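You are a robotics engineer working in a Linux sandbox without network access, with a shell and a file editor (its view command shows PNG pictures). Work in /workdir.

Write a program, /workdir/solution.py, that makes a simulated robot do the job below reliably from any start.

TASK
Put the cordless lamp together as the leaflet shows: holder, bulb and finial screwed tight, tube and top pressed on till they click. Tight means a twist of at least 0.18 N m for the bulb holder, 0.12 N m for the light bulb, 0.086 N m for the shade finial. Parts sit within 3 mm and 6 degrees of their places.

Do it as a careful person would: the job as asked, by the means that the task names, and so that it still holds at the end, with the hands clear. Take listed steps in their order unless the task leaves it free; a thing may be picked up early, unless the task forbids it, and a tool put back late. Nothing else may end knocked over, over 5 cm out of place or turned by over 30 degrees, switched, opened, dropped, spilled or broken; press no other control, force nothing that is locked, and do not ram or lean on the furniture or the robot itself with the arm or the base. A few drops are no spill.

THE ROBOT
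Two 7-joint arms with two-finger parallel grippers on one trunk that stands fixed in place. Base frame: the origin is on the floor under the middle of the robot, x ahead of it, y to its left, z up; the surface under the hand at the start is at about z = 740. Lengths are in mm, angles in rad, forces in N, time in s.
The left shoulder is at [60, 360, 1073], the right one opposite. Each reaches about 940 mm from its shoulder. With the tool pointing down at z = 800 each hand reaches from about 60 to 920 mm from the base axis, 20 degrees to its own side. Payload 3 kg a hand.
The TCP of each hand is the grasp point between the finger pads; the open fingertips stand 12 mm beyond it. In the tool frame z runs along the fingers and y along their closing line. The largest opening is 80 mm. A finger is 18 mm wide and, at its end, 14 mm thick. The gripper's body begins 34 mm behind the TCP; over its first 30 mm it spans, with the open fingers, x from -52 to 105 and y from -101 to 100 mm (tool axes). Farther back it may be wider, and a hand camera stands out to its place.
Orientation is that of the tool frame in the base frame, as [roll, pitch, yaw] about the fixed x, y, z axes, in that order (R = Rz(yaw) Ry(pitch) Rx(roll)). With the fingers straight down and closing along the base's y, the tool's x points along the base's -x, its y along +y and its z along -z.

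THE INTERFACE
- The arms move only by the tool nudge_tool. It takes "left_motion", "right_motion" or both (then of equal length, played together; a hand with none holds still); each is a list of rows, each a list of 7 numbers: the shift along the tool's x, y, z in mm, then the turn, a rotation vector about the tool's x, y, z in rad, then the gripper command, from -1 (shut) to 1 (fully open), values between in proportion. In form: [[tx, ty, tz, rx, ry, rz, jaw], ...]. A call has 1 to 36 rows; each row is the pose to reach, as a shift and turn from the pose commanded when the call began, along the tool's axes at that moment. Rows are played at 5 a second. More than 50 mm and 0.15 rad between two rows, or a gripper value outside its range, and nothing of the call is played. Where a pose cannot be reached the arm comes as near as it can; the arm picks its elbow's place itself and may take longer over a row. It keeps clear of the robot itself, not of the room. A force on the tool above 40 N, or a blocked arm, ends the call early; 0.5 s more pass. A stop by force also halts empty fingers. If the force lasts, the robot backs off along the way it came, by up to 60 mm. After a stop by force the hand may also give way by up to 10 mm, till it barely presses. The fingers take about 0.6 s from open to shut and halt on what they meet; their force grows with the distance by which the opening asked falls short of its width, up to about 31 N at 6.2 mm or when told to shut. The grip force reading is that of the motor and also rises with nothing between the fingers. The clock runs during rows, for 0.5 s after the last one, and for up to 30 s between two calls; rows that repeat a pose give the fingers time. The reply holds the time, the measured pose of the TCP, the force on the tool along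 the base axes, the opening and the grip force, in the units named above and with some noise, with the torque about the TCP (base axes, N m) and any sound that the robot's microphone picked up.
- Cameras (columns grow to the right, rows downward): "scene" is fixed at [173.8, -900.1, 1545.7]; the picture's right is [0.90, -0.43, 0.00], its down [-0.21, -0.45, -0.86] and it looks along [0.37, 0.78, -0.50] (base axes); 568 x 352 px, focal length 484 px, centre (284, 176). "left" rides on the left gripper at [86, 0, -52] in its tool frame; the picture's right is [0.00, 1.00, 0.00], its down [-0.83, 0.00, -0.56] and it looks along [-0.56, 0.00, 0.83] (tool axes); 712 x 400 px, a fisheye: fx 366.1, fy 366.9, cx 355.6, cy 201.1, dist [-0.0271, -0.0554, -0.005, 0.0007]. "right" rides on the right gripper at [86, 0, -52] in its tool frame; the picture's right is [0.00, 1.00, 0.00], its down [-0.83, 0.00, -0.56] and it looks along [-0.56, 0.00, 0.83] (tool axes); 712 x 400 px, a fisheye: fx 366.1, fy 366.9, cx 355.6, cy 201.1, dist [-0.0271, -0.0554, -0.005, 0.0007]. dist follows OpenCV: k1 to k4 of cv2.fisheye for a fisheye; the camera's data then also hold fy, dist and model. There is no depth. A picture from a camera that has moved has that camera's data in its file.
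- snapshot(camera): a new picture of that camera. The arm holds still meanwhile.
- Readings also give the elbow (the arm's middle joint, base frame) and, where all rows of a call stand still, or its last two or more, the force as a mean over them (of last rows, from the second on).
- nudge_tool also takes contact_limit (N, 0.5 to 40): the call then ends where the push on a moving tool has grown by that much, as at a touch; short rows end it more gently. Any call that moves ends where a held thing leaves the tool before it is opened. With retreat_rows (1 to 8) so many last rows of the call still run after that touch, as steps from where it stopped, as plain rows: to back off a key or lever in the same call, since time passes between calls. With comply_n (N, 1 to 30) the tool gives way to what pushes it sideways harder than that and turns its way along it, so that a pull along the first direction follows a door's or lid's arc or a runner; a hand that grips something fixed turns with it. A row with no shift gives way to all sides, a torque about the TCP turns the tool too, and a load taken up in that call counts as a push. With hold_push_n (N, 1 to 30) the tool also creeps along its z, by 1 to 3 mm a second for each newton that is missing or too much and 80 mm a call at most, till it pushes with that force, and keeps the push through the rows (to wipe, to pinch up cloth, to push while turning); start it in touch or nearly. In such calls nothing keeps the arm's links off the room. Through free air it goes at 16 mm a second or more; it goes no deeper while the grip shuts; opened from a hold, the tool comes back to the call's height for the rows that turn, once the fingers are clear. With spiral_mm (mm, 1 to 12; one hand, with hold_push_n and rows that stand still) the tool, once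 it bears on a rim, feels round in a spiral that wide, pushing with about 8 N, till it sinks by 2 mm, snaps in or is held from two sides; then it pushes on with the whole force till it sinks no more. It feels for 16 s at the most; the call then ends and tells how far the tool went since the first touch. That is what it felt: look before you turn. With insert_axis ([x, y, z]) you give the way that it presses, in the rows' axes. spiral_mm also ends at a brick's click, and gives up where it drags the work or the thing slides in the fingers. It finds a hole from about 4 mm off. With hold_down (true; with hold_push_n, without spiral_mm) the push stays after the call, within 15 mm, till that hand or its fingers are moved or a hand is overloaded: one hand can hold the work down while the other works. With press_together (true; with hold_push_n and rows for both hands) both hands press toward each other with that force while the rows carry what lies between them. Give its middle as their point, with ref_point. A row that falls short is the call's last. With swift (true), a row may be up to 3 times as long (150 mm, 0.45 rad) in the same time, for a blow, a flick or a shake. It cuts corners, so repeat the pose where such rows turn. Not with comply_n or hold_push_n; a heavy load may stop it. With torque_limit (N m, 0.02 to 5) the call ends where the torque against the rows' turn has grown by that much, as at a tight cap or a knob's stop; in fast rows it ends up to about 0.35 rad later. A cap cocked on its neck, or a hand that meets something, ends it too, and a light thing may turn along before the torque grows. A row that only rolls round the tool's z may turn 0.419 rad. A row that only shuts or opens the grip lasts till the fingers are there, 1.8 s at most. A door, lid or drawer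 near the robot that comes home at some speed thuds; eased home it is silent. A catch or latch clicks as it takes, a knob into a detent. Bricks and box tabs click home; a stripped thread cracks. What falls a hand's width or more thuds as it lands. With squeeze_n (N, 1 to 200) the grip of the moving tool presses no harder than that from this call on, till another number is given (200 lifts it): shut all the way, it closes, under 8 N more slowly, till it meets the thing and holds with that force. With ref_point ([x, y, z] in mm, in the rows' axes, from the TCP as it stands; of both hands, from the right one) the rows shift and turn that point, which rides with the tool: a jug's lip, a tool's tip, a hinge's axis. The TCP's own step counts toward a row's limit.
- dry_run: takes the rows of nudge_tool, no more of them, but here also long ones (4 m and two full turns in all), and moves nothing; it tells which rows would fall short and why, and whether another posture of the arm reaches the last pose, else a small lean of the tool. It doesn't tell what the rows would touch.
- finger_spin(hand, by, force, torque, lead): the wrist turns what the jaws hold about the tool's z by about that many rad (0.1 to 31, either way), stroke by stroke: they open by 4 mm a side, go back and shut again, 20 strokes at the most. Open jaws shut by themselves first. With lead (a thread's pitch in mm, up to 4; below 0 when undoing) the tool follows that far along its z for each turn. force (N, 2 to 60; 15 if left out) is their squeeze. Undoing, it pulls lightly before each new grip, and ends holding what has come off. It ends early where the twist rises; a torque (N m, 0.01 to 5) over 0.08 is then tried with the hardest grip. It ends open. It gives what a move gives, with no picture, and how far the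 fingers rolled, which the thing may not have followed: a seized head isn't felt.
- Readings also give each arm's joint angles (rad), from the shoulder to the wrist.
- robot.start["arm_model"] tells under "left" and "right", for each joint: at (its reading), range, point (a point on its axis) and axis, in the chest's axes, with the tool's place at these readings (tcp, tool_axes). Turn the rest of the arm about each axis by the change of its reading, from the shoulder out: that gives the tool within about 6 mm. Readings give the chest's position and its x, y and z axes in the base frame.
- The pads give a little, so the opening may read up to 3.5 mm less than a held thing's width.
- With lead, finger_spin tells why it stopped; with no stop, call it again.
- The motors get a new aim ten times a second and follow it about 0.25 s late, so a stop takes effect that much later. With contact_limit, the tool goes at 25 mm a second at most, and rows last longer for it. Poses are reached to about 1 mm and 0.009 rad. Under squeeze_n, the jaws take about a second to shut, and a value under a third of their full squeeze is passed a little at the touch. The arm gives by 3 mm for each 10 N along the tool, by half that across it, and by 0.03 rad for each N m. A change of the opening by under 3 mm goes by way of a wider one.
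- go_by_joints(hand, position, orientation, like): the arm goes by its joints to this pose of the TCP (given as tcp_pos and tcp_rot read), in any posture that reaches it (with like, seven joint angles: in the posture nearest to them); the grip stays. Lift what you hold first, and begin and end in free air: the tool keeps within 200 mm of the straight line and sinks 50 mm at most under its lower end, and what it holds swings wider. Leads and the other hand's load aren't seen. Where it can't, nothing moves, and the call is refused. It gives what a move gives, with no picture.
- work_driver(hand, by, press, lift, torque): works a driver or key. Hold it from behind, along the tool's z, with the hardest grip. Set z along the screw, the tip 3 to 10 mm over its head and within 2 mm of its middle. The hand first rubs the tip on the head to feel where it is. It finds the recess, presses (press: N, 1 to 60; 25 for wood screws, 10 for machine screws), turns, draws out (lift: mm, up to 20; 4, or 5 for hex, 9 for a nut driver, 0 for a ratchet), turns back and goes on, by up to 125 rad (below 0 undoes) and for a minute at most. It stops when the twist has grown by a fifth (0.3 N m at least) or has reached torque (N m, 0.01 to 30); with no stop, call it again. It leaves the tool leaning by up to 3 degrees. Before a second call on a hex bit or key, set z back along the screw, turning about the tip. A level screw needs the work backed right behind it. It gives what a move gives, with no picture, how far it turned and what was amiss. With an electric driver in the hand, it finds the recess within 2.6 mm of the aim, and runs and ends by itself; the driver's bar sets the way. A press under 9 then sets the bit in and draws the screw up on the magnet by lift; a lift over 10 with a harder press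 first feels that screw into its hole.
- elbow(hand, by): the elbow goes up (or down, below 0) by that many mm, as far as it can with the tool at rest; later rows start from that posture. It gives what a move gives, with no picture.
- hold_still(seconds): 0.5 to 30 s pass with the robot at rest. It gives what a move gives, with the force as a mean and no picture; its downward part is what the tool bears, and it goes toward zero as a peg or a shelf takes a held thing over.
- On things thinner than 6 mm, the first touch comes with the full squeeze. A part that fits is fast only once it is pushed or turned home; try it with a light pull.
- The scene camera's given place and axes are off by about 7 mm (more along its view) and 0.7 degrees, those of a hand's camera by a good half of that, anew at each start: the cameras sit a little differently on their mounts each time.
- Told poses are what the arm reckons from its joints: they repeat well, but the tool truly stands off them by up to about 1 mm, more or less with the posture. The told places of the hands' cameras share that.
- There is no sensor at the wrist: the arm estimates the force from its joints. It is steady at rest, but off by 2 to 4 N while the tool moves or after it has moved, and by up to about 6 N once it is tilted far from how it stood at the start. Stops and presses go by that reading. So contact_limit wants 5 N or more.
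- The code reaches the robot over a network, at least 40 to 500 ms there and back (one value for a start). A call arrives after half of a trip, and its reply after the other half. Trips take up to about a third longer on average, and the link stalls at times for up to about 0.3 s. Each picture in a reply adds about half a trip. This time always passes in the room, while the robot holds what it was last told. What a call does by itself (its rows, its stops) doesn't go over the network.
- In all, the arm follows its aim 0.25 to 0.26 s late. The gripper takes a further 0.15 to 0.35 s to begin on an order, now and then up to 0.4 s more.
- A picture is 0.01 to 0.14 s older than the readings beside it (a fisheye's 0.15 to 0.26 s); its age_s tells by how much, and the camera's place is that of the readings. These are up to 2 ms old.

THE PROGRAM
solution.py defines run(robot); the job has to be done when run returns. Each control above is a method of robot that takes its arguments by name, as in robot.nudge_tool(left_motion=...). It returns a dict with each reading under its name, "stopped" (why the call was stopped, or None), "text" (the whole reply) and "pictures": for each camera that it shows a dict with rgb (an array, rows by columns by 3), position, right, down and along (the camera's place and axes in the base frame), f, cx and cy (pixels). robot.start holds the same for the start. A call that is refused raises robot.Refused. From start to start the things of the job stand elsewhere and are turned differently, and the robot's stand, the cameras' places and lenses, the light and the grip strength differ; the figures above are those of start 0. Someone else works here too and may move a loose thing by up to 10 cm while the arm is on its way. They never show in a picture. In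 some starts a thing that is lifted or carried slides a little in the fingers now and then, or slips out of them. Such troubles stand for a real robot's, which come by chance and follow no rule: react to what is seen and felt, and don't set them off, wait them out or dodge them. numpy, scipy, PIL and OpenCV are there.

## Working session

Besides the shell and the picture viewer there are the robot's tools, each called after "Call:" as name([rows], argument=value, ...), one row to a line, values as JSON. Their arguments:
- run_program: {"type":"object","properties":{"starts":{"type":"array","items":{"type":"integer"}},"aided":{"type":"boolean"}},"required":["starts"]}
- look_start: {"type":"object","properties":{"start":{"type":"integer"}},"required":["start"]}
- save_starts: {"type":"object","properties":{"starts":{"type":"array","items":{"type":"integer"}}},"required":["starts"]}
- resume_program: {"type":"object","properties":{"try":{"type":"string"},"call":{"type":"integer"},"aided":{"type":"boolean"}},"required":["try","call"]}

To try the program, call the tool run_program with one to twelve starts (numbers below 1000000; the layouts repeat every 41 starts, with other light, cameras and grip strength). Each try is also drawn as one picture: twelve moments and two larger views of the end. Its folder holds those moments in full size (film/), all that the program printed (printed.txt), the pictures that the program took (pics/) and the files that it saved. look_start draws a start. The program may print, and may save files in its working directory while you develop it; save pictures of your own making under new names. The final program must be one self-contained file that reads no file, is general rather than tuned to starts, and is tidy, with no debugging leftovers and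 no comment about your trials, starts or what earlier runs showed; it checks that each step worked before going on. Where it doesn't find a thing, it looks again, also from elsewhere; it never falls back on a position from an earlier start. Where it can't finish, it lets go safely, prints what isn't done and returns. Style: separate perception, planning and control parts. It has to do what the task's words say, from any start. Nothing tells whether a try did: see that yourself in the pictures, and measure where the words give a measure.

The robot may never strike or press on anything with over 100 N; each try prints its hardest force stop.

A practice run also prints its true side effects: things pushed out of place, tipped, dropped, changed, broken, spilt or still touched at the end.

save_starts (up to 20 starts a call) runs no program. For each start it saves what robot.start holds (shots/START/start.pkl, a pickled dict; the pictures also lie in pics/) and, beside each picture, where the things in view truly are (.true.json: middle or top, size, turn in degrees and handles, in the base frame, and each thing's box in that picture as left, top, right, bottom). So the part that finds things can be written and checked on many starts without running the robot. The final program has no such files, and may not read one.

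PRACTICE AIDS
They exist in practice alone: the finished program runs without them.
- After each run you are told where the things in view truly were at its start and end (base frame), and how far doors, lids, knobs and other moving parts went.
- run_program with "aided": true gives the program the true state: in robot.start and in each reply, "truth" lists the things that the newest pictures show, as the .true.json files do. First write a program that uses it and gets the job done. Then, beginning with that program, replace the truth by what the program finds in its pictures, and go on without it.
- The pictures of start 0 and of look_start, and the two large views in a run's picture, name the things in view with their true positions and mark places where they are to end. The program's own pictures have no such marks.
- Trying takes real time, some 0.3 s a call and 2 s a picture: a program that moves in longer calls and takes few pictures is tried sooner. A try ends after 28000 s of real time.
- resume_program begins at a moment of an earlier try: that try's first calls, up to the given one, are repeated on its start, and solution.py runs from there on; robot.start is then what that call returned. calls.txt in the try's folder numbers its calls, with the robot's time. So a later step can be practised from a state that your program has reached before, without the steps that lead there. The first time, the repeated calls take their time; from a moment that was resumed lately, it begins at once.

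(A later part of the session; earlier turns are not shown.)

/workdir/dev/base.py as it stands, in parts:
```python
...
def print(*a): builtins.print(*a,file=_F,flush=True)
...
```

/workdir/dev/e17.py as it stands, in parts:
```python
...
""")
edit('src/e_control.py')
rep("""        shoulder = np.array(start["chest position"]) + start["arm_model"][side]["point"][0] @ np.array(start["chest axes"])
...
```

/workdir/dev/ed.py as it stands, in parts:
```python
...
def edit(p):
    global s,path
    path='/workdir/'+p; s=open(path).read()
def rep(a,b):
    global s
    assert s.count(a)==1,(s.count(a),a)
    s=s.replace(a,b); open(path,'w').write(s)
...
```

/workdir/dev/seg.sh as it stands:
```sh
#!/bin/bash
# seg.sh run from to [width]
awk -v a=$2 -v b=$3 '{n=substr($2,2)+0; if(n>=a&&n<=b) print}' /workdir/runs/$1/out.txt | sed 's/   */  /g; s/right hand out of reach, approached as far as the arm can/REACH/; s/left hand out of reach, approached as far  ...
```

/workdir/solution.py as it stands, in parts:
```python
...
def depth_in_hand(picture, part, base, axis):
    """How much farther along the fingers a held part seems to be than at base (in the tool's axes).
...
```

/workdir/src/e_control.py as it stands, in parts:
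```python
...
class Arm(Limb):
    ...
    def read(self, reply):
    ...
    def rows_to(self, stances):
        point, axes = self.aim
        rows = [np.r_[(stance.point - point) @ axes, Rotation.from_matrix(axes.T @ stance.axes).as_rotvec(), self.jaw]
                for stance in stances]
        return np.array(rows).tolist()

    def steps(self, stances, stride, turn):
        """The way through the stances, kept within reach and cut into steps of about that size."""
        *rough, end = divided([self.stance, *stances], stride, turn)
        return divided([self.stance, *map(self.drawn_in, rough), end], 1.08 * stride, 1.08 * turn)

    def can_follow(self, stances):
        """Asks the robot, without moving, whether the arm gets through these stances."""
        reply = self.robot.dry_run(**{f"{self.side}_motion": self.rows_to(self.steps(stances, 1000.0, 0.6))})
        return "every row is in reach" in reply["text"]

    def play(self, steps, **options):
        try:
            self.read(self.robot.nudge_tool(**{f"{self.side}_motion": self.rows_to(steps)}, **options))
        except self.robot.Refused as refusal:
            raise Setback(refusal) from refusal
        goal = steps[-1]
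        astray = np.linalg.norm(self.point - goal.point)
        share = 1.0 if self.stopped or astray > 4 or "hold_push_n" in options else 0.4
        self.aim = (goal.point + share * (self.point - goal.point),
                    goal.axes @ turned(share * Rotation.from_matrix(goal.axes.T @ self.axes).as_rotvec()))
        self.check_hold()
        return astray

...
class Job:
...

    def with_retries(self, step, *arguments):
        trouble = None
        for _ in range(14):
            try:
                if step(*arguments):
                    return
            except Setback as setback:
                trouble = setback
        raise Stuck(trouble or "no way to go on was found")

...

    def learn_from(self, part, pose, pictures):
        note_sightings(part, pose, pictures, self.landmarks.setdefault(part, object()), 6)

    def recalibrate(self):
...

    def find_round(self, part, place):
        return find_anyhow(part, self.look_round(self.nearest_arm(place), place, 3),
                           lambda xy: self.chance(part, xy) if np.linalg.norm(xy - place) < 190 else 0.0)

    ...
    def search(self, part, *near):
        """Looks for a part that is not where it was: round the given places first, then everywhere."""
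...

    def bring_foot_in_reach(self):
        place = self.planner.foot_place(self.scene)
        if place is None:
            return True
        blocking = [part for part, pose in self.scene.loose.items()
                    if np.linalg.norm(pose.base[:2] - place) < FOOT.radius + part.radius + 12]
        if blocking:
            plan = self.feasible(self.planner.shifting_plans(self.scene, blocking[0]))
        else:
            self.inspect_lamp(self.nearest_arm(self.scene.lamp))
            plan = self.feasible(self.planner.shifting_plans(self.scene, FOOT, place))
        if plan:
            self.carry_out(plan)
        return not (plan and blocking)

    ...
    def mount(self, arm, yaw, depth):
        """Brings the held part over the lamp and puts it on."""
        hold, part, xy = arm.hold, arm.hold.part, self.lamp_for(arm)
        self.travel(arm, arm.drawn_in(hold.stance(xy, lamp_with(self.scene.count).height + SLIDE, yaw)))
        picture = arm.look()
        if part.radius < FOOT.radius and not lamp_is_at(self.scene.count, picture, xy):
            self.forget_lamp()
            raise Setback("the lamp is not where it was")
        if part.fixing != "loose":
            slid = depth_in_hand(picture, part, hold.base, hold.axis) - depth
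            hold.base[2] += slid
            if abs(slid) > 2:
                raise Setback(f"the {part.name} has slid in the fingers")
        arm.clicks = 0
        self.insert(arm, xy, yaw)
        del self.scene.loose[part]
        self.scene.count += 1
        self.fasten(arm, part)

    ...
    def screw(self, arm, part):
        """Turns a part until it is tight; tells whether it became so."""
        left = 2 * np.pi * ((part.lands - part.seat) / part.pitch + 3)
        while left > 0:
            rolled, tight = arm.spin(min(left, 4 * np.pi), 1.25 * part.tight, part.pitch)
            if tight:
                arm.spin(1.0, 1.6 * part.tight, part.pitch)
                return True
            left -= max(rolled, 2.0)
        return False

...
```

```bash
cd /workdir; dev/seg.sh 027_start57 190 262 200 | cut -c1-200 | head -150
```

```text
 400.0 #190  . l finger_spin {'by': 1.0, 'force': 20, 'torque': 0.288, 'lead': 1.3} [677.5  -0.  908.2] F [-1.7, 0.7, -1.2] w 42.7 0.0 j0.09,0.78,0.58 e292 STOP:the twist at the wrist rose to the torq
 401.4 #191  . l 1  [677.5  0.1 908.2] F [-1.5, 0.7, -1.1] w 50.7 0.0 j0.09,0.78,0.58 e292  
 402.9 #192  . l 4  [677.4  0.3 950.7] F [-0.5, 1.3, 0.1] w 50.7 0.0 j0.07,0.72,0.60 e294  
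 404.2 #193  . l 1  [677.4  0.3 950.5] F [-0.4, 2.0, 0.0] w 79.7 0.0 j0.07,0.72,0.61 e295  
 404.2 #193  > height_of left bulb holder
 404.2 #193  > inspect_lamp left
 405.4 #194  . l 2  [676.7  0.3 980.2] F [-1.2, 1.0, -0.2] w 79.7 0.0 j0.07,0.69,0.62 e295  
 407.1 #195  . l go_by_joints  [677.1  0.6 980.3] F [-0.1, 0.5, -0.5] w 79.7 0.1 j0.46,0.60,0.09 e243  
 411.2 #196  . l 17  [669.3  63.3 958. ] F [-0.3, -0.8, 0.1] w 79.7 0.1 j0.64,0.51,-0.22 e239  
 415.5 #198  . l 17  [618.8 -23.3 958.6] F [-1.6, 0.5, 0.8] w 79.7 0.1 j1.00,0.55,-0.47 e188  
 415.5 #199  = find_lamp 6 [2] [678.  0.2] -> [678.  -0.1] TRUTH [678.0, 0.0] z[740.0, 892.0] tilt0
 415.5 #199  = inspect_lamp  -> [2] TRUTH [678.0, 0.0] z[740.0, 892.0] tilt0
 415.5 #199  = height_on_lamp bulb holder [678.  -0.1] [2] -> 141.53 TRUTH [678.0, 0.0] z[882.0, 914.0] tilt0
 415.5 #199  = height_of  -> 141.53 TRUTH [678.0, 0.0] z[882.0, 914.0] tilt0
 415.5 #199  = install  -> True TRUTH [678.0, 0.0] z[882.0, 914.0] tilt0
 415.5 #199  > install light bulb
 415.5 #200  .dry every row is in reach
 415.5 #200  > carry_out plan(light bulb left c0.0 <[ 456.5 -112.6  782. ] y-50 t0> -> None y-30 t0)
 415.5 #200  > take plan(light bulb left c0.0 <[ 456.5 -112.6  782. ] y-50 t0> -> None y-30 t0)
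 417.9 #201  . l 2  [618.7 -23.3 989. ] F [-0.7, -1.5, 1.2] w 79.7 0.1 j1.00,0.52,-0.48 e196  
 419.6 #202  . l go_by_joints  [618.3 -23.6 988.8] F [-0.2, -0.3, 1.6] w 79.7 0.1 j0.60,0.47,0.00 e238  
 422.8 #203  . l 13  [ 456.8 -111.9  900.5] F [-0.8, 0.2, -0.5] w 79.7 0.0 j0.64,0.43,0.24 e221  
 422.8 #203  > sighted left light bulb <[ 456.5 -112.6  740. ] lean 0 head 0> 12
 422.8 #204  = sighted  -> <[ 456.3 -113.3  740. ] lean 0 head 0> TRUTH [456.0, -113.0] z[740.0, 801.0] tilt0
 424.4 #205  . l 3  [ 456.8 -113.1  830.4] F [-0.4, 1.4, 0.7] w 79.7 0.0 j0.67,0.56,0.21 e200  
 424.4 #205  > sighted left light bulb <[ 456.3 -113.3  740. ] lean 0 head 0> 5
 426.7 #207  . l 7  [ 456.8 -112.8  949.7] F [-1.6, 1.5, 0.1] w 79.7 0.0 j0.63,0.35,0.26 e235  
 427.6 #208  . l 1  [ 456.8 -112.8  949.6] F [-1.5, 1.6, -0.2] w 79.7 0.1 j0.62,0.35,0.27 e235  
 427.6 #208  > search light bulb [ 456.3 -113.3]
 428.7 #209  . l 2  [ 457.1 -113.1  980.1] F [-2.3, 1.5, -0.1] w 79.7 0.0 j0.62,0.31,0.27 e243  
 431.1 #210  . l go_by_joints  [ 399.8  330.3 1089.9] F [0.3, 1.1, 1.2] w 79.7 0.1 j0.09,-0.67,-0.01 e373  
 432.4 #211  . l 3  [ 400.2  330.1 1060. ] F [-0.6, 0.0, 0.3] w 79.7 0.0 j0.09,-0.64,0.00 e370  
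 433.5 #212  . r 2  [ 359.8 -479.2 1090.1] F [-0.8, -1.8, -0.1] w 79.9 0.0 j-0.37,-0.74,-0.01 e-305  
 436.2 #213  . r go_by_joints  [395.8 -91.3 988.6] F [-0.5, -1.4, 0.8] w 79.9 0.0 j0.47,-0.24,0.21 e-343  
 437.4 #214  . r 3  [396.7 -92.5 957.8] F [0.4, -1.7, 1.1] w 79.9 0.1 j0.46,-0.18,0.22 e-334  
 440.3 #216  . r 10  [ 401.9 -146.9  958.1] F [-0.9, -0.9, 0.6] w 79.9 0.0 j0.51,-0.26,0.05 e-356  
 443.2 #218  . r 10  [ 448.9 -177.4  958.2] F [-0.7, -2.5, -1.2] w 79.9 0.2 j0.55,-0.18,-0.12 e-354  
 443.2 #219  = find_anyhow light bulb [3] -> light bulb <[479.6 -27.9 757.7] lean 91 head -119> 0.69 TRUTH [465.0, -54.0] z[731.0, 782.0] tilt95
 447.4 #220  . r 2  [ 448.6 -177.4  987.8] F [-0.5, -1.5, -2.0] w 79.9 0.1 j0.55,-0.24,-0.11 e-365  
 450.9 #221  . r go_by_joints  [400.9 -41.9 988.5] F [-1.2, -2.7, 0.0] w 79.9 0.1 j0.58,-0.13,0.17 e-327  
 452.2 #222  . r 3  [400.9 -42.  958.2] F [-1.1, -1.2, 1.1] w 79.9 0.1 j0.57,-0.07,0.18 e-316  
 455.1 #224  . r 10  [411.  -96.6 958.1] F [0.1, -0.6, -0.6] w 79.9 0.0 j0.57,-0.15,0.07 e-336  
 458.0 #226  . r 10  [ 461.  -122.  957.8] F [-1.0, -0.5, 1.3] w 79.9 0.1 j0.56,-0.07,-0.03 e-330  
 458.0 #227  = find_anyhow light bulb [3] -> light bulb <[480.7 -27.9 757.4] lean 90 head -121> 0.72 TRUTH [465.0, -54.0] z[731.0, 782.0] tilt95
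 458.0 #227  ! sighted Setback the light bulb was not where it had been
 458.0 #227  ! take Setback the light bulb was not where it had been
 458.0 #227  ! carry_out Setback the light bulb was not where it had been
 458.0 #227  ! install Setback the light bulb was not where it had been
 458.0 #227  > install light bulb
 464.4 #228  . r 2  [ 460.7 -122.1  988. ] F [0.1, -1.1, -1.1] w 79.9 0.2 j0.56,-0.13,-0.03 e-340  
 466.9 #229  . r go_by_joints  [ 359.5 -480.6 1089.5] F [1.0, -2.2, -0.5] w 79.9 0.1 j-0.39,-0.74,0.00 e-302  
 468.2 #230  . r 3  [ 360.3 -479.5 1060.8] F [0.4, -2.2, 1.6] w 79.9 0.0 j-0.39,-0.71,0.01 e-305  
 468.2 #231  .dry every row is in reach
 468.2 #231  > carry_out plan(light bulb left c12.4 <[457.6 -66.5 760. ] y-121 t48> -> [500. 180.] y-112 t-39)
 468.2 #231  > take plan(light bulb left c12.4 <[457.6 -66.5 760. ] y-121 t48> -> [500. 180.] y-112 t-39)
 473.2 #232  . l 21  [458.8 -66.7 874.5] F [3.1, 3.1, 2.4] w 79.7 0.0 j0.74,0.64,0.34 e169  
 473.2 #232  > sighted left light bulb <[480.7 -27.9 757.4] lean 90 head -121> 12
 473.2 #233  = sighted  -> <[481.4 -27.1 757.4] lean 90 head -121> TRUTH [465.0, -54.0] z[731.0, 782.0] tilt95
 474.7 #234  . l 3  [458.9 -64.7 804.1] F [1.6, 2.6, 4.0] w 79.7 0.0 j0.76,0.78,0.30 e150  
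 474.7 #234  > sighted left light bulb <[481.4 -27.1 757.4] lean 90 head -121> 5
 474.7 #235  = sighted  -> <[481.2 -27.1 757.4] lean 90 head -121> TRUTH [465.0, -54.0] z[731.0, 782.0] tilt95
 476.5 #236  . l 2  [458.5 -66.1 794.7] F [2.6, 3.6, 3.1] w 56.8 0.1 j0.77,0.80,0.30 e148  
 477.6 #237  . l 2  [458.5 -66.1 794.8] F [2.5, 3.7, 3.1] w 56.8 0.1 j0.77,0.80,0.30 e148  
 478.6 #238  . l 2  [458.5 -66.1 794.8] F [2.7, 3.9, 2.9] w 56.8 0.0 j0.77,0.80,0.30 e148  
 480.6 #239  . l 6 {'contact_limit': 8.0} [458.5 -65.9 759.4] F [1.7, 1.5, 1.8] w 56.8 0.0 j0.78,0.87,0.28 e137  
 482.6 #240  . l 1  [458.6 -65.9 759.5] F [1.5, 1.4, 1.8] w 33.3 35.9 j0.78,0.87,0.28 e137  
 482.6 #241  = depth_in_hand light bulb [28.4 -0.  34.8] [-0.7  0.  -0.7] -> -3.20 TRUTH [465.0, -54.0] z[732.0, 782.0] tilt94
 482.6 #241  = take  -> -3.20 
 482.6 #241  > set_down left [500. 180.] -1.96 -0.67
 484.9 #242  . l 7  [ 458.6  -65.2 1013.9] F [2.9, 1.4, 2.0] w 33.3 35.9 j0.74,0.42,0.36 e204  
 488.3 #243  . l go_by_joints  [ 500.5  181.3 1013.5] F [-3.0, -2.2, -0.6] w 33.3 36.5 j0.67,-0.05,-0.50 e356  
 490.4 #244  . l 7  [500.4 180.9 827.4] F [-2.5, -4.0, -1.2] w 33.3 36.2 j0.65,0.39,-0.45 e273  
 492.4 #245  . l 7 {'contact_limit': 8.0} [500.8 180.8 795.6] F [-3.6, -1.7, -1.9] w 33.3 36.5 j0.62,0.48,-0.41 e262  
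 496.0 #246  . l 13 {'contact_limit': 5.0} [500.9 181.6 784.5] F [-3.7, -2.1, -2.5] w 33.3 35.8 j0.61,0.51,-0.40 e258 STOP: 13 (left hand):  changed by as muc 
 497.3 #247  . l 2 {'contact_limit': 5.0} [501.3 181.3 784.5] F [-3.7, -2.7, -2.2] w 33.3 36.8 j0.61,0.51,-0.40 e258 STOP: 2 (left hand):  changed by as much 
 498.6 #248  . l 1  [501.2 181.4 784.5] F [-3.6, -2.7, -2.8] w 57.3 0.0 j0.61,0.51,-0.39 e258  
 501.3 #249  . l 10  [500.3 180.9 974.7] F [-3.4, -1.6, -2.4] w 57.3 0.0 j0.64,0.02,-0.46 e341  
 502.7 #250  . l 1  [500.3 180.9 974.6] F [-3.3, -1.4, -2.4] w 80.1 0.1 j0.64,0.02,-0.46 e341  
 502.7 #250  = install  -> False TRUTH [424.0, 109.0] z[731.0, 782.0] tilt95
 502.7 #250  > install light bulb
 502.7 #251  .dry every row is in reach
 502.7 #251  > carry_out plan(light bulb left c0.0 <[500. 180. 782.] y-22 t0> -> None y-30 t0)
 502.7 #251  > take plan(light bulb left c0.0 <[500. 180. 782.] y-22 t0> -> None y-30 t0)
 504.7 #252  . l 2  [ 500.8  181.9 1005.1] F [-3.6, -0.9, -1.2] w 80.1 0.0 j0.63,-0.04,-0.46 e353  
 508.5 #253  . l go_by_joints  [ 500.4  180.2 1005. ] F [-0.4, -0.5, 1.4] w 80.1 0.0 j0.45,-0.13,-0.06 e347  
 510.1 #254  . l 5  [499.5 180.4 901.5] F [-1.6, -0.2, 1.3] w 80.1 0.1 j0.44,0.07,-0.05 e319  
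 510.1 #254  > sighted left light bulb <[500. 180. 740.] lean 0 head 0> 12
 511.9 #256  . l 4  [500.1 180.1 950.1] F [-1.3, -1.1, 0.2] w 80.1 0.1 j0.43,-0.03,-0.05 e332  
 512.7 #257  . l 1  [500.  180.1 949.9] F [-1.3, -1.2, 0.1] w 80.1 0.1 j0.43,-0.03,-0.05 e332  
 512.7 #257  > search light bulb [500. 180.]
 515.5 #258  . l 10  [481.5 240.8 958.3] F [-1.5, -0.1, 0.2] w 80.1 0.0 j0.42,-0.16,-0.14 e358  
 518.4 #260  . l 10  [440.2 203.8 958.5] F [-0.5, -0.2, 1.1] w 80.1 0.0 j0.37,-0.23,0.03 e355  
 521.3 #262  . l 10  [444.3 148.6 958.3] F [0.1, -0.6, -1.3] w 80.1 0.1 j0.32,-0.15,0.19 e334  
```

```bash
cd /workdir; cat > dev/slid2.py <<'EOF'
import glob,re,numpy as np
rows=[]
for d in sorted(glob.glob('/workdir/runs/02[3467]_*')):
    L=open(d+'/out.txt').read().split('\n'); tcp=None; first=None
    for l in L:
        m=re.search(r'\. [lr] .*?\[ *(\S+) +(\S+) +(\S+) *\] F',l)
        if m: tcp=[float(x) for x in m.groups()]
        m=re.search(r'#(\d+) += depth_in_hand (\w+ \w+) .* -> (\S+) TRUTH \[(\S+), (\S+)\] z\[(\S+), (\S+)\] tilt(\S+)',l)
        if m:
            cur=(m[2],float(m[3]),tcp[2]-(float(m[6])+float(m[7]))/2,float(m[8]),m[1])
            if float(m[6])>800 and first and first[0]==cur[0]: rows.append((cur[0],cur[1]-first[1],cur[2]-first[2],cur[3],d.split('/')[-1],cur[4],cur[1],first[1]))
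            else: first=cur
for name in sorted({r[0] for r in rows}):
    R=[r for r in rows if r[0]==name]; e=np.array([r[1]-r[2] for r in R])
    print(name,len(R),'err mean %.2f sd %.2f'%(e.mean(),e.std()))
    for r in R:
        if abs(r[1])>1 or abs(r[2])>1.2 or r[3]>2: print('    seen %.1f true %.1f tilt %.0f %s #%s (%.1f, %.1f)'%r[1:])
EOF
python3 dev/slid2.py
```

```text
bulb holder 43 err mean -0.27 sd 1.55
    seen 4.6 true 14.7 tilt 0 024_start49 #292 (5.1, 0.5)
light bulb 42 err mean -0.21 sd 0.43
    seen 2.8 true 3.9 tilt 3 026_start57 #221 (2.1, -0.7)
opal tube 41 err mean 0.05 sd 0.29
shade finial 41 err mean 0.07 sd 0.33
    seen 1.2 true 0.8 tilt 0 024_start45 #404 (0.4, -0.8)
    seen 1.3 true 1.4 tilt 3 024_start52 #338 (1.3, -0.1)
    seen 1.7 true 2.2 tilt 0 027_start84 #501 (1.7, -0.1)
studded top 43 err mean -0.16 sd 0.45
    seen 6.3 true 6.8 tilt 0 024_start42 #359 (6.7, 0.4)
    seen 2.3 true 2.4 tilt 1 026_start45 #298 (2.4, 0.1)
    seen 2.9 true 3.1 tilt 0 027_start84 #328 (3.1, 0.2)
    seen -1.8 true -0.4 tilt 0 027_start90 #258 (-1.5, 0.3)
    seen 1.4 true 2.7 tilt 0 027_start90 #293 (2.0, 0.6)
```

```bash
cd /workdir/dev; cat > e18.py <<'EOF'
from ed import *
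edit('src/e_control.py')
rep("""            slid = depth_in_hand(picture, part, hold.base, hold.axis) - depth
            hold.base[2] += slid
            if abs(slid) > 2:
""","""            slid = max(0.0, depth_in_hand(picture, part, hold.base, hold.axis) - depth)
            hold.base[2] += slid
            if slid > 2:
""")
rep("""        reply = self.robot.dry_run(**{f"{self.side}_motion": self.rows_to(self.steps(stances, 1000.0, 0.6))})
        return "every row is in reach" in reply["text"]
""","""        try:
            reply = self.robot.dry_run(**{f"{self.side}_motion": self.rows_to(self.steps(stances, 1000.0, 0.6))})
        except self.robot.Refused:
            return False
        return "every row is in reach" in reply["text"]
""")
rep("""        while left > 0:
""","""        while left > 1:
""")
rep("""    def play(self, steps, **options):
""","""    def play(self, steps, **options):
        \"\"\"Moves through the stances in one call; gives how far from the last the hand ends.\"\"\"
""")
rep("""    def with_retries(self, step, *arguments):
""","""    def with_retries(self, step, *arguments):
        \"\"\"Repeats a step until it tells that it is done.\"\"\"
""")
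rep("""    def find_round(self, part, place):
""","""    def find_round(self, part, place):
        \"\"\"Looks closely at a place from three sides; gives the part if it stands or lies near it.\"\"\"
""")
rep("""    def bring_foot_in_reach(self):
""","""    def bring_foot_in_reach(self):
        \"\"\"Shifts the foot a little if no arm could reach the top of the lamp; tells whether that is settled.\"\"\"
""")
rep("""    def learn_from(self, part, pose, pictures):
""","""    def learn_from(self, part, pose, pictures):
        \"\"\"Keeps the bearings of a part, which is one landmark for as long as it is not touched.\"\"\"
""")
EOF
python3 e18.py; cd ..; python3 dev/build.py; python3 dev/unused.py; awk 'length>120' solution.py | wc -l; grep -n "#" solution.py | grep -v "=====" | cut -c1-170; grep -n "print\|open(" solution.py
```

```text
1806 lines
0
44:# The lamp's parts
52:    solids: list            # convex pieces from the bottom up, each a list of (radius, height)
53:    rims: list = ()         # circles inside the outline: (radius, height, +1 on top or -1 underneath)
54:    mark: tuple = None      # the patch by which it is spotted: colour, height, radius
55:    leans: tuple = (90,)    # the angles in degrees at which it can lie after a fall
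56:    grip: float = 0.0       # the height at which it is gripped
57:    width: float = 0.0      # what the gripper reads when it holds it there
58:    fixing: str = "loose"   # loose, screw or click
59:    brink: float = 0.0      # heights of its underside over the table: where it bears if it misses its hole,
60:    lands: float = 0.0      # how far it is lowered,
61:    seat: float = 0.0       # and where it sits in the finished lamp
62:    pitch: float = 0.0      # of its thread
63:    tight: float = 0.0      # the twist in N m that counts as tight
73:        self.terraces = [(radius, top) for top, radius in tops.items()]       # cylinders that together hold it
162:# Perception
175:        self.mount = np.zeros(6)        # shift and turn; like the tool's place, in the camera's axes
177:        self.sightings = []             # bearings of things that stand still
178:        self.centred = []               # points seen midway between the fingers
271:# ---- outlines ------------------------------------------------------------------------
434:# ---- finding parts on the table ------------------------------------------------------
436:LIKELY = 0.33       # the least score at which something may be the part that is looked for
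437:SURE = 0.42         # and at which a close look confirms it
569:# ---- the lamp, and a part in the hand ------------------------------------------------
615:# ---- everything else in the room -----------------------------------------------------
631:    taken[:np.argmax(clear[0].mean(axis=1) > 0.4) + 20] = False        # the floor before the table's edge
632:    taken &= GRID[..., 0] > 410                                        # the robot's own shadow
635:    tops[ndimage.grey_opening(tops, 25) == 200] = 600                  # walls
639:    tops = np.where(paper, 10 + 1.5 * CELL * np.cumsum(paper, axis=0), tops)      # a leaflet leans back
646:# ---- calibration ---------------------------------------------------------------------
702:# Planning
706:FINGERTIP = 12.0                    # how far the fingers stand beyond the TCP
707:PALM = 34.0                         # how far the gripper's body begins behind it
708:LONGEST_STRETCH = 714.0             # from shoulder to wrist
777:        self.other_hand = np.array([x - 40, y, 150.0, np.inf])      # a post round it where it is parked
864:    opening: float              # of the fingers before and after
865:    kept_tilt: float = None     # a lying part that is gripped askew can only be carried as it lay
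941:    count: int = 0                                  # of the parts that are on the lamp
942:    loose: dict = field(default_factory=dict)       # the poses of the others
944:    unseen: set = field(default_factory=set)        # the parts that were not known when the clutter was mapped
945:    misses: list = field(default_factory=list)      # the stances in which a grasp has failed
1003:    spot: np.ndarray        # None for the lamp
1012:    DETOUR = 3.0        # the cost of setting a part down on the way
1183:# Control
1186:SLIDE = 22.0        # how much lower a part may hang after it has slid in the fingers
1203:    GIVE = 0.6          # mm by which the arm yields to each newton that it presses with
1341:# x, y, yaw and tilt of the hands, the angles in degrees; the second round is for what the first has missed
1357:        self.lamp_views = {}        # for each arm, the number of parts on the lamp and its last pictures of it
1358:        self.landmarks = {}         # for each thing that has not been touched since, its name in the calibration
1359:        self.fast = set()           # the parts that were felt to be tight or heard to click
1360:        self.done = []              # the parts that were also seen in their places
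1380:    # ---- moving about ----
1413:    # ---- looking ----
1525:    # ---- taking a part and setting it down ----
1668:    # ---- mounting ----
1802:        print("The lamp is together.")
1804:        print(f"Not done: {', '.join(part.name for part in ORDER if part not in job.done)} ({trouble}).")
```

Call:
run_program(starts=[20,21,22,23,24,25,26,27,28,29,30], aided=false)

```text
start 20: the program ran to its end; ended at 880 s after 357 calls; force stops 0; side effects: none; picture: runs/028_start20/film.png
truly, at the start (base frame, mm): seat disc middle [755.0, 175.0, 747.0], turned -14.0 degrees; pear vase middle [742.0, 268.0, 769.0], turned -82.0 degrees; spacer ring middle [440.0, 287.0, 745.0], turned -174.0 degrees; round bead middle [651.0, 171.0, 757.0], turned 15.0 degrees; gallery dish middle [707.0, 385.0, 747.0], turned 131.0 degrees; lamp shade middle [824.0, -294.0, 794.0], turned -21.0 degrees; bulb holder middle [422.0, 182.0, 756.0], turned 104.0 degrees; light bulb middle [790.0, 63.0, 770.0], turned -18.0 degrees; opal tube middle [749.0, -78.0, 785.0], turned -110.0 degrees; studded top middle [655.0, -292.0, 762.0], turned -59.0 degrees; shade finial middle [511.0, 77.0, 754.0], turned -127.0 degrees; lamp foot middle [678.0, 50.0, 816.0], turned -90.0 degrees; espresso cup middle [660.0, -450.0, 768.0], turned -90.0 degrees; leaflet middle [937.0, 50.0, 873.0], turned -90.0 degrees
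truly, at the end (base frame, mm): seat disc middle [679.0, 50.0, 768.0], turned -15.0 degrees; pear vase middle [677.0, 49.0, 804.0], turned -103.0 degrees; spacer ring middle [679.0, 50.0, 838.0], turned 125.0 degrees; round bead middle [679.0, 49.0, 861.0], turned 51.0 degrees; lamp shade middle [678.0, 49.0, 946.0], turned 8.0 degrees; opal tube middle [677.0, 50.0, 927.0], turned -81.0 degrees; studded top middle [677.0, 50.0, 987.0], turned -32.0 degrees; shade finial middle [677.0, 50.0, 1014.0], turned -148.0 degrees; espresso spoon middle [557.0, -537.0, 755.0], turned -90.0 degrees; espresso spoon middle [593.0, -537.0, 755.0], turned -90.0 degrees; espresso cup middle [660.0, -450.0, 768.0], turned -90.0 degrees; espresso cup middle [660.0, -556.0, 768.0], turned -90.0 degrees
The lamp is together.

start 21: the program ran to its end; ended at 1103 s after 402 calls; force stops 0; side effects: none; picture: runs/028_start21/film.png
truly, at the start (base frame, mm): seat disc middle [535.0, 111.0, 747.0], turned -126.0 degrees; pear vase middle [479.0, 233.0, 769.0], turned -104.0 degrees; spacer ring middle [402.0, 292.0, 745.0], turned 92.0 degrees; round bead middle [586.0, 361.0, 757.0], turned -60.0 degrees; gallery dish middle [777.0, 498.0, 747.0], turned -16.0 degrees; lamp shade middle [694.0, -178.0, 794.0], turned -76.0 degrees; bulb holder middle [761.0, 203.0, 756.0], turned -174.0 degrees; light bulb middle [495.0, 33.0, 770.0], turned -19.0 degrees; opal tube middle [571.0, 266.0, 785.0], turned 104.0 degrees; studded top middle [444.0, 130.0, 762.0], turned 108.0 degrees; shade finial middle [778.0, -44.0, 754.0], turned -85.0 degrees; lamp foot middle [678.0, 100.0, 816.0], turned -90.0 degrees
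truly, at the end (base frame, mm): seat disc middle [679.0, 100.0, 768.0], turned -169.0 degrees; pear vase middle [679.0, 100.0, 804.0], turned -143.0 degrees; spacer ring middle [680.0, 100.0, 838.0], turned 78.0 degrees; round bead middle [680.0, 100.0, 861.0], turned 4.0 degrees; lamp shade middle [679.0, 100.0, 946.0], turned -38.0 degrees; opal tube middle [679.0, 101.0, 927.0], turned 92.0 degrees; studded top middle [679.0, 101.0, 987.0], turned 126.0 degrees; shade finial middle [679.0, 101.0, 1014.0], turned -138.0 degrees; espresso spoon middle [557.0, -487.0, 755.0], turned -90.0 degrees; espresso spoon middle [593.0, -487.0, 755.0], turned -90.0 degrees; espresso cup middle [660.0, -506.0, 768.0], turned -90.0 degrees; espresso cup middle [660.0, -400.0, 768.0], turned -90.0 degrees
The lamp is together.

start 22: the program ran to its end; ended at 883 s after 348 calls; force stops 0; side effects: none; picture: runs/028_start22/film.png
truly, at the start (base frame, mm): seat disc middle [681.0, 205.0, 747.0], turned 33.0 degrees; pear vase middle [800.0, 284.0, 769.0], turned 79.0 degrees; spacer ring middle [591.0, 247.0, 745.0], turned 50.0 degrees; round bead middle [699.0, 371.0, 757.0], turned -11.0 degrees; gallery dish middle [582.0, 141.0, 747.0], turned -70.0 degrees; lamp shade middle [785.0, -268.0, 794.0], turned 4.0 degrees; bulb holder middle [453.0, 287.0, 756.0], turned 3.0 degrees; light bulb middle [826.0, 170.0, 770.0], turned -31.0 degrees; opal tube middle [484.0, -96.0, 785.0], turned 64.0 degrees; studded top middle [579.0, -346.0, 762.0], turned -180.0 degrees; shade finial middle [593.0, -142.0, 754.0], turned 152.0 degrees; lamp foot middle [728.0, 50.0, 816.0], turned -90.0 degrees; espresso cup middle [710.0, -450.0, 768.0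], turned -90.0 degrees
truly, at the end (base frame, mm): seat disc middle [728.0, 49.0, 768.0], turned 12.0 degrees; pear vase middle [728.0, 49.0, 804.0], turned 105.0 degrees; spacer ring middle [728.0, 49.0, 838.0], turned 12.0 degrees; round bead middle [729.0, 49.0, 861.0], turned -37.0 degrees; lamp shade middle [729.0, 48.0, 946.0], turned 28.0 degrees; opal tube middle [728.0, 49.0, 927.0], turned 86.0 degrees; studded top middle [728.0, 49.0, 987.0], turned -150.0 degrees; shade finial middle [728.0, 49.0, 1014.0], turned 66.0 degrees; espresso spoon middle [607.0, -537.0, 755.0], turned -90.0 degrees; espresso spoon middle [643.0, -537.0, 755.0], turned -90.0 degrees
The lamp is together.

start 23: the program ran to its end; ended at 947 s after 391 calls; force stops 0; side effects: none; picture: runs/028_start23/film.png
truly, at the start (base frame, mm): seat disc middle [641.0, 455.0, 747.0], turned 179.0 degrees; pear vase middle [795.0, 196.0, 769.0], turned 73.0 degrees; spacer ring middle [722.0, 273.0, 745.0], turned 158.0 degrees; round bead middle [813.0, 300.0, 757.0], turned -104.0 degrees; gallery dish middle [598.0, -21.0, 747.0], turned 55.0 degrees; lamp shade middle [854.0, -306.0, 794.0], turned -102.0 degrees; bulb holder middle [914.0, 410.0, 756.0], turned -108.0 degrees; light bulb middle [763.0, 104.0, 770.0], turned -42.0 degrees; opal tube middle [613.0, -317.0, 785.0], turned 163.0 degrees; studded top middle [594.0, -201.0, 762.0], turned -70.0 degrees; shade finial middle [699.0, -372.0, 754.0], turned -11.0 degrees; espresso cup middle [760.0, -500.0, 768.0], turned -90.0 degrees; lamp foot middle [778.0, 0.0, 816.0], turned -90.0 degrees
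truly, at the end (base frame, mm): seat disc middle [743.0, -21.0, 768.0], turned 133.0 degrees; pear vase middle [742.0, -21.0, 804.0], turned 3.0 degrees; spacer ring middle [742.0, -21.0, 838.0], turned 111.0 degrees; round bead middle [742.0, -19.0, 861.0], turned -137.0 degrees; gallery dish middle [741.0, -21.0, 885.0], turned 101.0 degrees; lamp shade middle [742.0, -21.0, 946.0], turned -80.0 degrees; bulb holder middle [742.0, -20.0, 898.0], turned 77.0 degrees; light bulb middle [742.0, -20.0, 932.0], turned -175.0 degrees; opal tube middle [741.0, -21.0, 927.0], turned -176.0 degrees; studded top middle [741.0, -21.0, 987.0], turned -76.0 degrees; shade finial middle [741.0, -21.0, 1014.0], turned 1.0 degrees; espresso spoon middle [657.0, -587.0, 755.0], turned -90.0 degrees
The lamp is together.

start 24: the program ran to its end; ended at 1063 s after 466 calls; force stops 0; side effects: none; picture: runs/028_start24/film.png
truly, at the start (base frame, mm): seat disc middle [618.0, 125.0, 747.0], turned -91.0 degrees; pear vase middle [524.0, 246.0, 769.0], turned 40.0 degrees; spacer ring middle [777.0, 266.0, 745.0], turned -173.0 degrees; round bead middle [553.0, -96.0, 757.0], turned -177.0 degrees; gallery dish middle [538.0, 6.0, 747.0], turned -60.0 degrees; lamp shade middle [690.0, -299.0, 794.0], turned -111.0 degrees; bulb holder middle [768.0, 100.0, 756.0], turned -160.0 degrees; light bulb middle [473.0, 117.0, 770.0], turned -113.0 degrees; opal tube middle [436.0, -334.0, 785.0], turned -89.0 degrees; studded top middle [404.0, -218.0, 762.0], turned -146.0 degrees; shade finial middle [785.0, -88.0, 754.0], turned -169.0 degrees; lamp foot middle [678.0, -50.0, 816.0], turned -90.0 degrees; espresso cup middle [660.0, -550.0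, 768.0], turned -90.0 degrees; leaflet middle [932.0, -60.0, 873.0], turned -89.0 degrees
truly, at the end (base frame, mm): seat disc middle [678.0, -50.0, 768.0], turned -105.0 degrees; pear vase middle [678.0, -50.0, 804.0], turned -5.0 degrees; spacer ring middle [678.0, -50.0, 838.0], turned 160.0 degrees; round bead middle [679.0, -50.0, 861.0], turned 177.0 degrees; lamp shade middle [678.0, -51.0, 946.0], turned -87.0 degrees; opal tube middle [678.0, -51.0, 927.0], turned -86.0 degrees; studded top middle [678.0, -51.0, 987.0], turned -106.0 degrees; shade finial middle [678.0, -51.0, 1014.0], turned -152.0 degrees; espresso spoon middle [557.0, -637.0, 755.0], turned -90.0 degrees; espresso spoon middle [593.0, -637.0, 755.0], turned -90.0 degrees; espresso cup middle [660.0, -550.0, 768.0], turned -90.0 degrees
The lamp is together.

start 25: the program ran to its end; ended at 915 s after 342 calls; force stops 0; side effects: none; picture: runs/028_start25/film.png
truly, at the start (base frame, mm): seat disc middle [547.0, 85.0, 747.0], turned 99.0 degrees; pear vase middle [467.0, 193.0, 769.0], turned -100.0 degrees; spacer ring middle [712.0, 176.0, 745.0], turned -179.0 degrees; round bead middle [693.0, 256.0, 757.0], turned -141.0 degrees; gallery dish middle [607.0, 256.0, 747.0], turned -175.0 degrees; lamp shade middle [726.0, -342.0, 794.0], turned -103.0 degrees; bulb holder middle [475.0, -28.0, 756.0], turned 85.0 degrees; light bulb middle [603.0, 166.0, 770.0], turned 70.0 degrees; opal tube middle [750.0, -172.0, 785.0], turned -155.0 degrees; studded top middle [649.0, -135.0, 762.0], turned -161.0 degrees; shade finial middle [534.0, 2.0, 754.0], turned -56.0 degrees; lamp foot middle [678.0, 0.0, 816.0], turned -90.0 degrees; espresso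 cup middle [660.0, -500.0, 768.0], turned -90.0 degrees; espresso spoon middle [557.0, -587.0, 755.0], turned -90.0 degrees; espresso spoon middle [593.0, -587.0, 755.0], turned -90.0 degrees; sugar pot lid middle [743.0, -532.0, 753.0], turned -90.0 degrees
truly, at the end (base frame, mm): seat disc middle [679.0, 0.0, 768.0], turned 41.0 degrees; pear vase middle [679.0, 0.0, 804.0], turned -107.0 degrees; spacer ring middle [680.0, -1.0, 838.0], turned -174.0 degrees; round bead middle [679.0, 0.0, 861.0], turned -177.0 degrees; gallery dish middle [680.0, 0.0, 885.0], turned -135.0 degrees; lamp shade middle [681.0, 0.0, 946.0], turned -76.0 degrees; bulb holder middle [679.0, 0.0, 898.0], turned 51.0 degrees; light bulb middle [679.0, 0.0, 932.0], turned -117.0 degrees; opal tube middle [680.0, 0.0, 927.0], turned -156.0 degrees; studded top middle [680.0, 0.0, 987.0], turned 58.0 degrees; shade finial middle [680.0, 0.0, 1014.0], turned -50.0 degrees; espresso spoon middle [557.0, -587.0, 755.0], turned -90.0 degrees; espresso spoon middle [593.0, -587.0, 755.0], turned -90.0 degrees; espresso cup middle [660.0, -500.0, 768.0], turned -90.0 degrees; espresso cup middle [660.0, -606.0, 768.0], turned -90.0 degrees
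The lamp is together.

start 26: the program ran to its end; ended at 504 s after 335 calls; force stops 1, the hardest at 40 N; side effects: none; picture: runs/028_start26/film.png
truly, at the start (base frame, mm): seat disc middle [526.0, -115.0, 747.0], turned 129.0 degrees; pear vase middle [791.0, 247.0, 769.0], turned 101.0 degrees; spacer ring middle [406.0, 305.0, 745.0], turned 87.0 degrees; round bead middle [622.0, 237.0, 757.0], turned -135.0 degrees; gallery dish middle [732.0, 537.0, 747.0], turned -98.0 degrees; lamp shade middle [718.0, -236.0, 794.0], turned 87.0 degrees; bulb holder middle [763.0, 327.0, 756.0], turned 175.0 degrees; light bulb middle [532.0, 74.0, 770.0], turned 83.0 degrees; opal tube middle [792.0, 64.0, 785.0], turned -136.0 degrees; studded top middle [679.0, -12.0, 762.0], turned -12.0 degrees; shade finial middle [447.0, -180.0, 754.0], turned 27.0 degrees; lamp foot middle [678.0, 100.0, 816.0], turned -90.0 degrees; espresso cup middle [660.0, -400.0, 768.0], turned -90.0 degrees
truly, at the end (base frame, mm): seat disc middle [678.0, 100.0, 768.0], turned 93.0 degrees; pear vase middle [817.0, 321.0, 763.0], turned -168.0 degrees; spacer ring middle [406.0, 305.0, 745.0], turned 87.0 degrees; round bead middle [622.0, 237.0, 757.0], turned -135.0 degrees; gallery dish middle [732.0, 537.0, 747.0], turned -98.0 degrees; lamp shade middle [718.0, -236.0, 794.0], turned 87.0 degrees; bulb holder middle [678.0, 360.0, 756.0], turned 148.0 degrees; light bulb middle [532.0, 74.0, 770.0], turned 83.0 degrees; opal tube middle [792.0, 64.0, 785.0], turned -136.0 degrees; studded top middle [679.0, -12.0, 762.0], turned -12.0 degrees; shade finial middle [447.0, -180.0, 754.0], turned 27.0 degrees; espresso spoon middle [557.0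, -487.0, 755.0], turned -90.0 degrees; espresso spoon middle [593.0, -487.0, 755.0], turned -90.0 degrees; espresso cup middle [660.0, -506.0, 768.0], turned -90.0 degrees; espresso cup middle [660.0, -400.0, 768.0], turned -90.0 degrees
Not done: pear vase, spacer ring, round bead, gallery dish, bulb holder, light bulb, opal tube, studded top, lamp shade, shade finial (the pear vase could not be gripped).

start 27: the program ran to its end; ended at 938 s after 380 calls; force stops 0; side effects: none; picture: runs/028_start27/film.png
truly, at the start (base frame, mm): seat disc middle [705.0, 205.0, 747.0], turned 47.0 degrees; pear vase middle [872.0, 212.0, 769.0], turned 116.0 degrees; spacer ring middle [554.0, 201.0, 745.0], turned -79.0 degrees; round bead middle [765.0, 94.0, 757.0], turned 67.0 degrees; gallery dish middle [510.0, -12.0, 747.0], turned -175.0 degrees; lamp shade middle [662.0, -283.0, 794.0], turned -93.0 degrees; bulb holder middle [634.0, 102.0, 756.0], turned -167.0 degrees; light bulb middle [417.0, -204.0, 770.0], turned -95.0 degrees; opal tube middle [558.0, -440.0, 785.0], turned 171.0 degrees; studded top middle [452.0, -111.0, 762.0], turned 89.0 degrees; shade finial middle [442.0, -257.0, 754.0], turned -119.0 degrees; espresso cup middle [660.0, -550.0, 768.0], turned -90.0 degrees; lamp foot middle [678.0, -50.0, 816.0], turned -90.0 degrees; sugar pot lid middle [743.0, -582.0, 753.0], turned -90.0 degrees; espresso spoon middle [593.0, -637.0, 755.0], turned -90.0 degrees; espresso spoon middle [557.0, -637.0, 755.0], turned -90.0 degrees
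truly, at the end (base frame, mm): seat disc middle [677.0, -50.0, 768.0], turned 39.0 degrees; pear vase middle [677.0, -50.0, 804.0], turned 122.0 degrees; spacer ring middle [679.0, -51.0, 838.0], turned -95.0 degrees; round bead middle [679.0, -51.0, 861.0], turned 50.0 degrees; gallery dish middle [678.0, -51.0, 885.0], turned -173.0 degrees; lamp shade middle [678.0, -50.0, 946.0], turned -72.0 degrees; opal tube middle [678.0, -51.0, 927.0], turned 177.0 degrees; studded top middle [678.0, -51.0, 987.0], turned 105.0 degrees; shade finial middle [678.0, -51.0, 1014.0], turned -64.0 degrees; espresso spoon middle [557.0, -637.0, 755.0], turned -90.0 degrees; espresso spoon middle [593.0, -637.0, 755.0], turned -90.0 degrees; espresso cup middle [660.0, -550.0, 768.0], turned -90.0 degrees
The lamp is together.

start 28: the program ran to its end; ended at 1022 s after 442 calls; force stops 0; side effects: none; picture: runs/028_start28/film.png
truly, at the start (base frame, mm): seat disc middle [463.0, 365.0, 747.0], turned -95.0 degrees; pear vase middle [457.0, 200.0, 769.0], turned -100.0 degrees; spacer ring middle [788.0, 167.0, 745.0], turned -110.0 degrees; round bead middle [632.0, -19.0, 757.0], turned 20.0 degrees; gallery dish middle [619.0, 469.0, 747.0], turned -8.0 degrees; lamp shade middle [750.0, -182.0, 794.0], turned -79.0 degrees; bulb holder middle [623.0, 327.0, 756.0], turned -147.0 degrees; light bulb middle [492.0, -67.0, 770.0], turned -10.0 degrees; opal tube middle [465.0, 95.0, 785.0], turned -97.0 degrees; studded top middle [757.0, 39.0, 762.0], turned -102.0 degrees; shade finial middle [647.0, 41.0, 754.0], turned 25.0 degrees; lamp foot middle [678.0, 150.0, 816.0], turned -90.0 degrees; leaflet middle [937.0, 150.0, 873.0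], turned -90.0 degrees; espresso cup middle [660.0, -350.0, 768.0], turned -90.0 degrees
truly, at the end (base frame, mm): seat disc middle [677.0, 160.0, 768.0], turned -126.0 degrees; pear vase middle [677.0, 161.0, 804.0], turned -48.0 degrees; spacer ring middle [677.0, 161.0, 838.0], turned -126.0 degrees; round bead middle [677.0, 160.0, 861.0], turned 39.0 degrees; lamp shade middle [677.0, 160.0, 946.0], turned -60.0 degrees; opal tube middle [678.0, 160.0, 927.0], turned -82.0 degrees; studded top middle [678.0, 160.0, 987.0], turned -141.0 degrees; shade finial middle [678.0, 160.0, 1014.0], turned 21.0 degrees; espresso spoon middle [557.0, -437.0, 755.0], turned -90.0 degrees; espresso spoon middle [593.0, -437.0, 755.0], turned -90.0 degrees; espresso cup middle [660.0, -456.0, 768.0], turned -90.0 degrees; espresso cup middle [660.0, -350.0, 768.0], turned -90.0 degrees; lamp foot middle [677.0, 160.0, 816.0], turned -101.0 degrees
The lamp is together.

start 29: the program ran to its end; ended at 871 s after 370 calls; force stops 0; side effects: none; picture: runs/028_start29/film.png
truly, at the start (base frame, mm): seat disc middle [667.0, 304.0, 747.0], turned -143.0 degrees; pear vase middle [430.0, 264.0, 769.0], turned 141.0 degrees; spacer ring middle [877.0, 337.0, 745.0], turned -60.0 degrees; round bead middle [439.0, 3.0, 757.0], turned -153.0 degrees; gallery dish middle [524.0, 53.0, 747.0], turned 153.0 degrees; lamp shade middle [672.0, -331.0, 794.0], turned -3.0 degrees; bulb holder middle [755.0, 414.0, 756.0], turned 33.0 degrees; light bulb middle [693.0, 119.0, 770.0], turned 38.0 degrees; opal tube middle [567.0, -34.0, 785.0], turned -166.0 degrees; studded top middle [495.0, -170.0, 762.0], turned 103.0 degrees; shade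 finial middle [535.0, -245.0, 754.0], turned 114.0 degrees; lamp foot middle [678.0, 0.0, 816.0], turned -90.0 degrees; leaflet middle [924.0, -46.0, 873.0], turned -91.0 degrees
truly, at the end (base frame, mm): seat disc middle [679.0, 0.0, 768.0], turned 178.0 degrees; pear vase middle [679.0, 1.0, 804.0], turned 125.0 degrees; spacer ring middle [678.0, 1.0, 838.0], turned -88.0 degrees; round bead middle [678.0, 1.0, 861.0], turned -135.0 degrees; gallery dish middle [679.0, 0.0, 885.0], turned -173.0 degrees; lamp shade middle [679.0, 0.0, 946.0], turned 24.0 degrees; bulb holder middle [678.0, 0.0, 898.0], turned -21.0 degrees; light bulb middle [678.0, 0.0, 932.0], turned -93.0 degrees; opal tube middle [679.0, 0.0, 927.0], turned -154.0 degrees; studded top middle [679.0, 0.0, 987.0], turned 94.0 degrees; shade finial middle [679.0, 0.0, 1014.0], turned 87.0 degrees; espresso spoon middle [557.0, -587.0, 755.0], turned -90.0 degrees; espresso spoon middle [593.0, -587.0, 755.0], turned -90.0 degrees; espresso cup middle [660.0, -500.0, 768.0], turned -90.0 degrees; espresso cup middle [660.0, -606.0, 768.0], turned -90.0 degrees
The lamp is together.

start 30: the program ran to its end; ended at 960 s after 347 calls; force stops 0; side effects: none; picture: runs/028_start30/film.png
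truly, at the start (base frame, mm): seat disc middle [795.0, 498.0, 747.0], turned -124.0 degrees; pear vase middle [672.0, 459.0, 769.0], turned -35.0 degrees; spacer ring middle [518.0, 267.0, 745.0], turned -116.0 degrees; round bead middle [563.0, 355.0, 757.0], turned 76.0 degrees; gallery dish middle [512.0, 521.0, 747.0], turned 133.0 degrees; lamp shade middle [753.0, -165.0, 794.0], turned -125.0 degrees; bulb holder middle [676.0, 329.0, 756.0], turned -118.0 degrees; light bulb middle [518.0, -68.0, 770.0], turned 71.0 degrees; opal tube middle [695.0, 8.0, 785.0], turned -158.0 degrees; studded top middle [491.0, 195.0, 762.0], turned -89.0 degrees; shade finial middle [417.0, -70.0, 754.0], turned 119.0 degrees; lamp foot middle [678.0, 150.0, 816.0], turned -90.0 degrees
truly, at the end (base frame, mm): seat disc middle [678.0, 148.0, 768.0], turned -109.0 degrees; pear vase middle [678.0, 149.0, 804.0], turned -62.0 degrees; spacer ring middle [678.0, 148.0, 838.0], turned -168.0 degrees; round bead middle [678.0, 149.0, 861.0], turned 58.0 degrees; lamp shade middle [679.0, 149.0, 946.0], turned -103.0 degrees; opal tube middle [678.0, 149.0, 927.0], turned -148.0 degrees; studded top middle [678.0, 149.0, 987.0], turned -88.0 degrees; shade finial middle [678.0, 149.0, 1014.0], turned 134.0 degrees; espresso spoon middle [557.0, -437.0, 755.0], turned -90.0 degrees; espresso spoon middle [593.0, -437.0, 755.0], turned -90.0 degrees; espresso cup middle [660.0, -456.0, 768.0], turned -90.0 degrees; espresso cup middle [660.0, -350.0, 768.0], turned -90.0 degrees
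The lamp is together.
```

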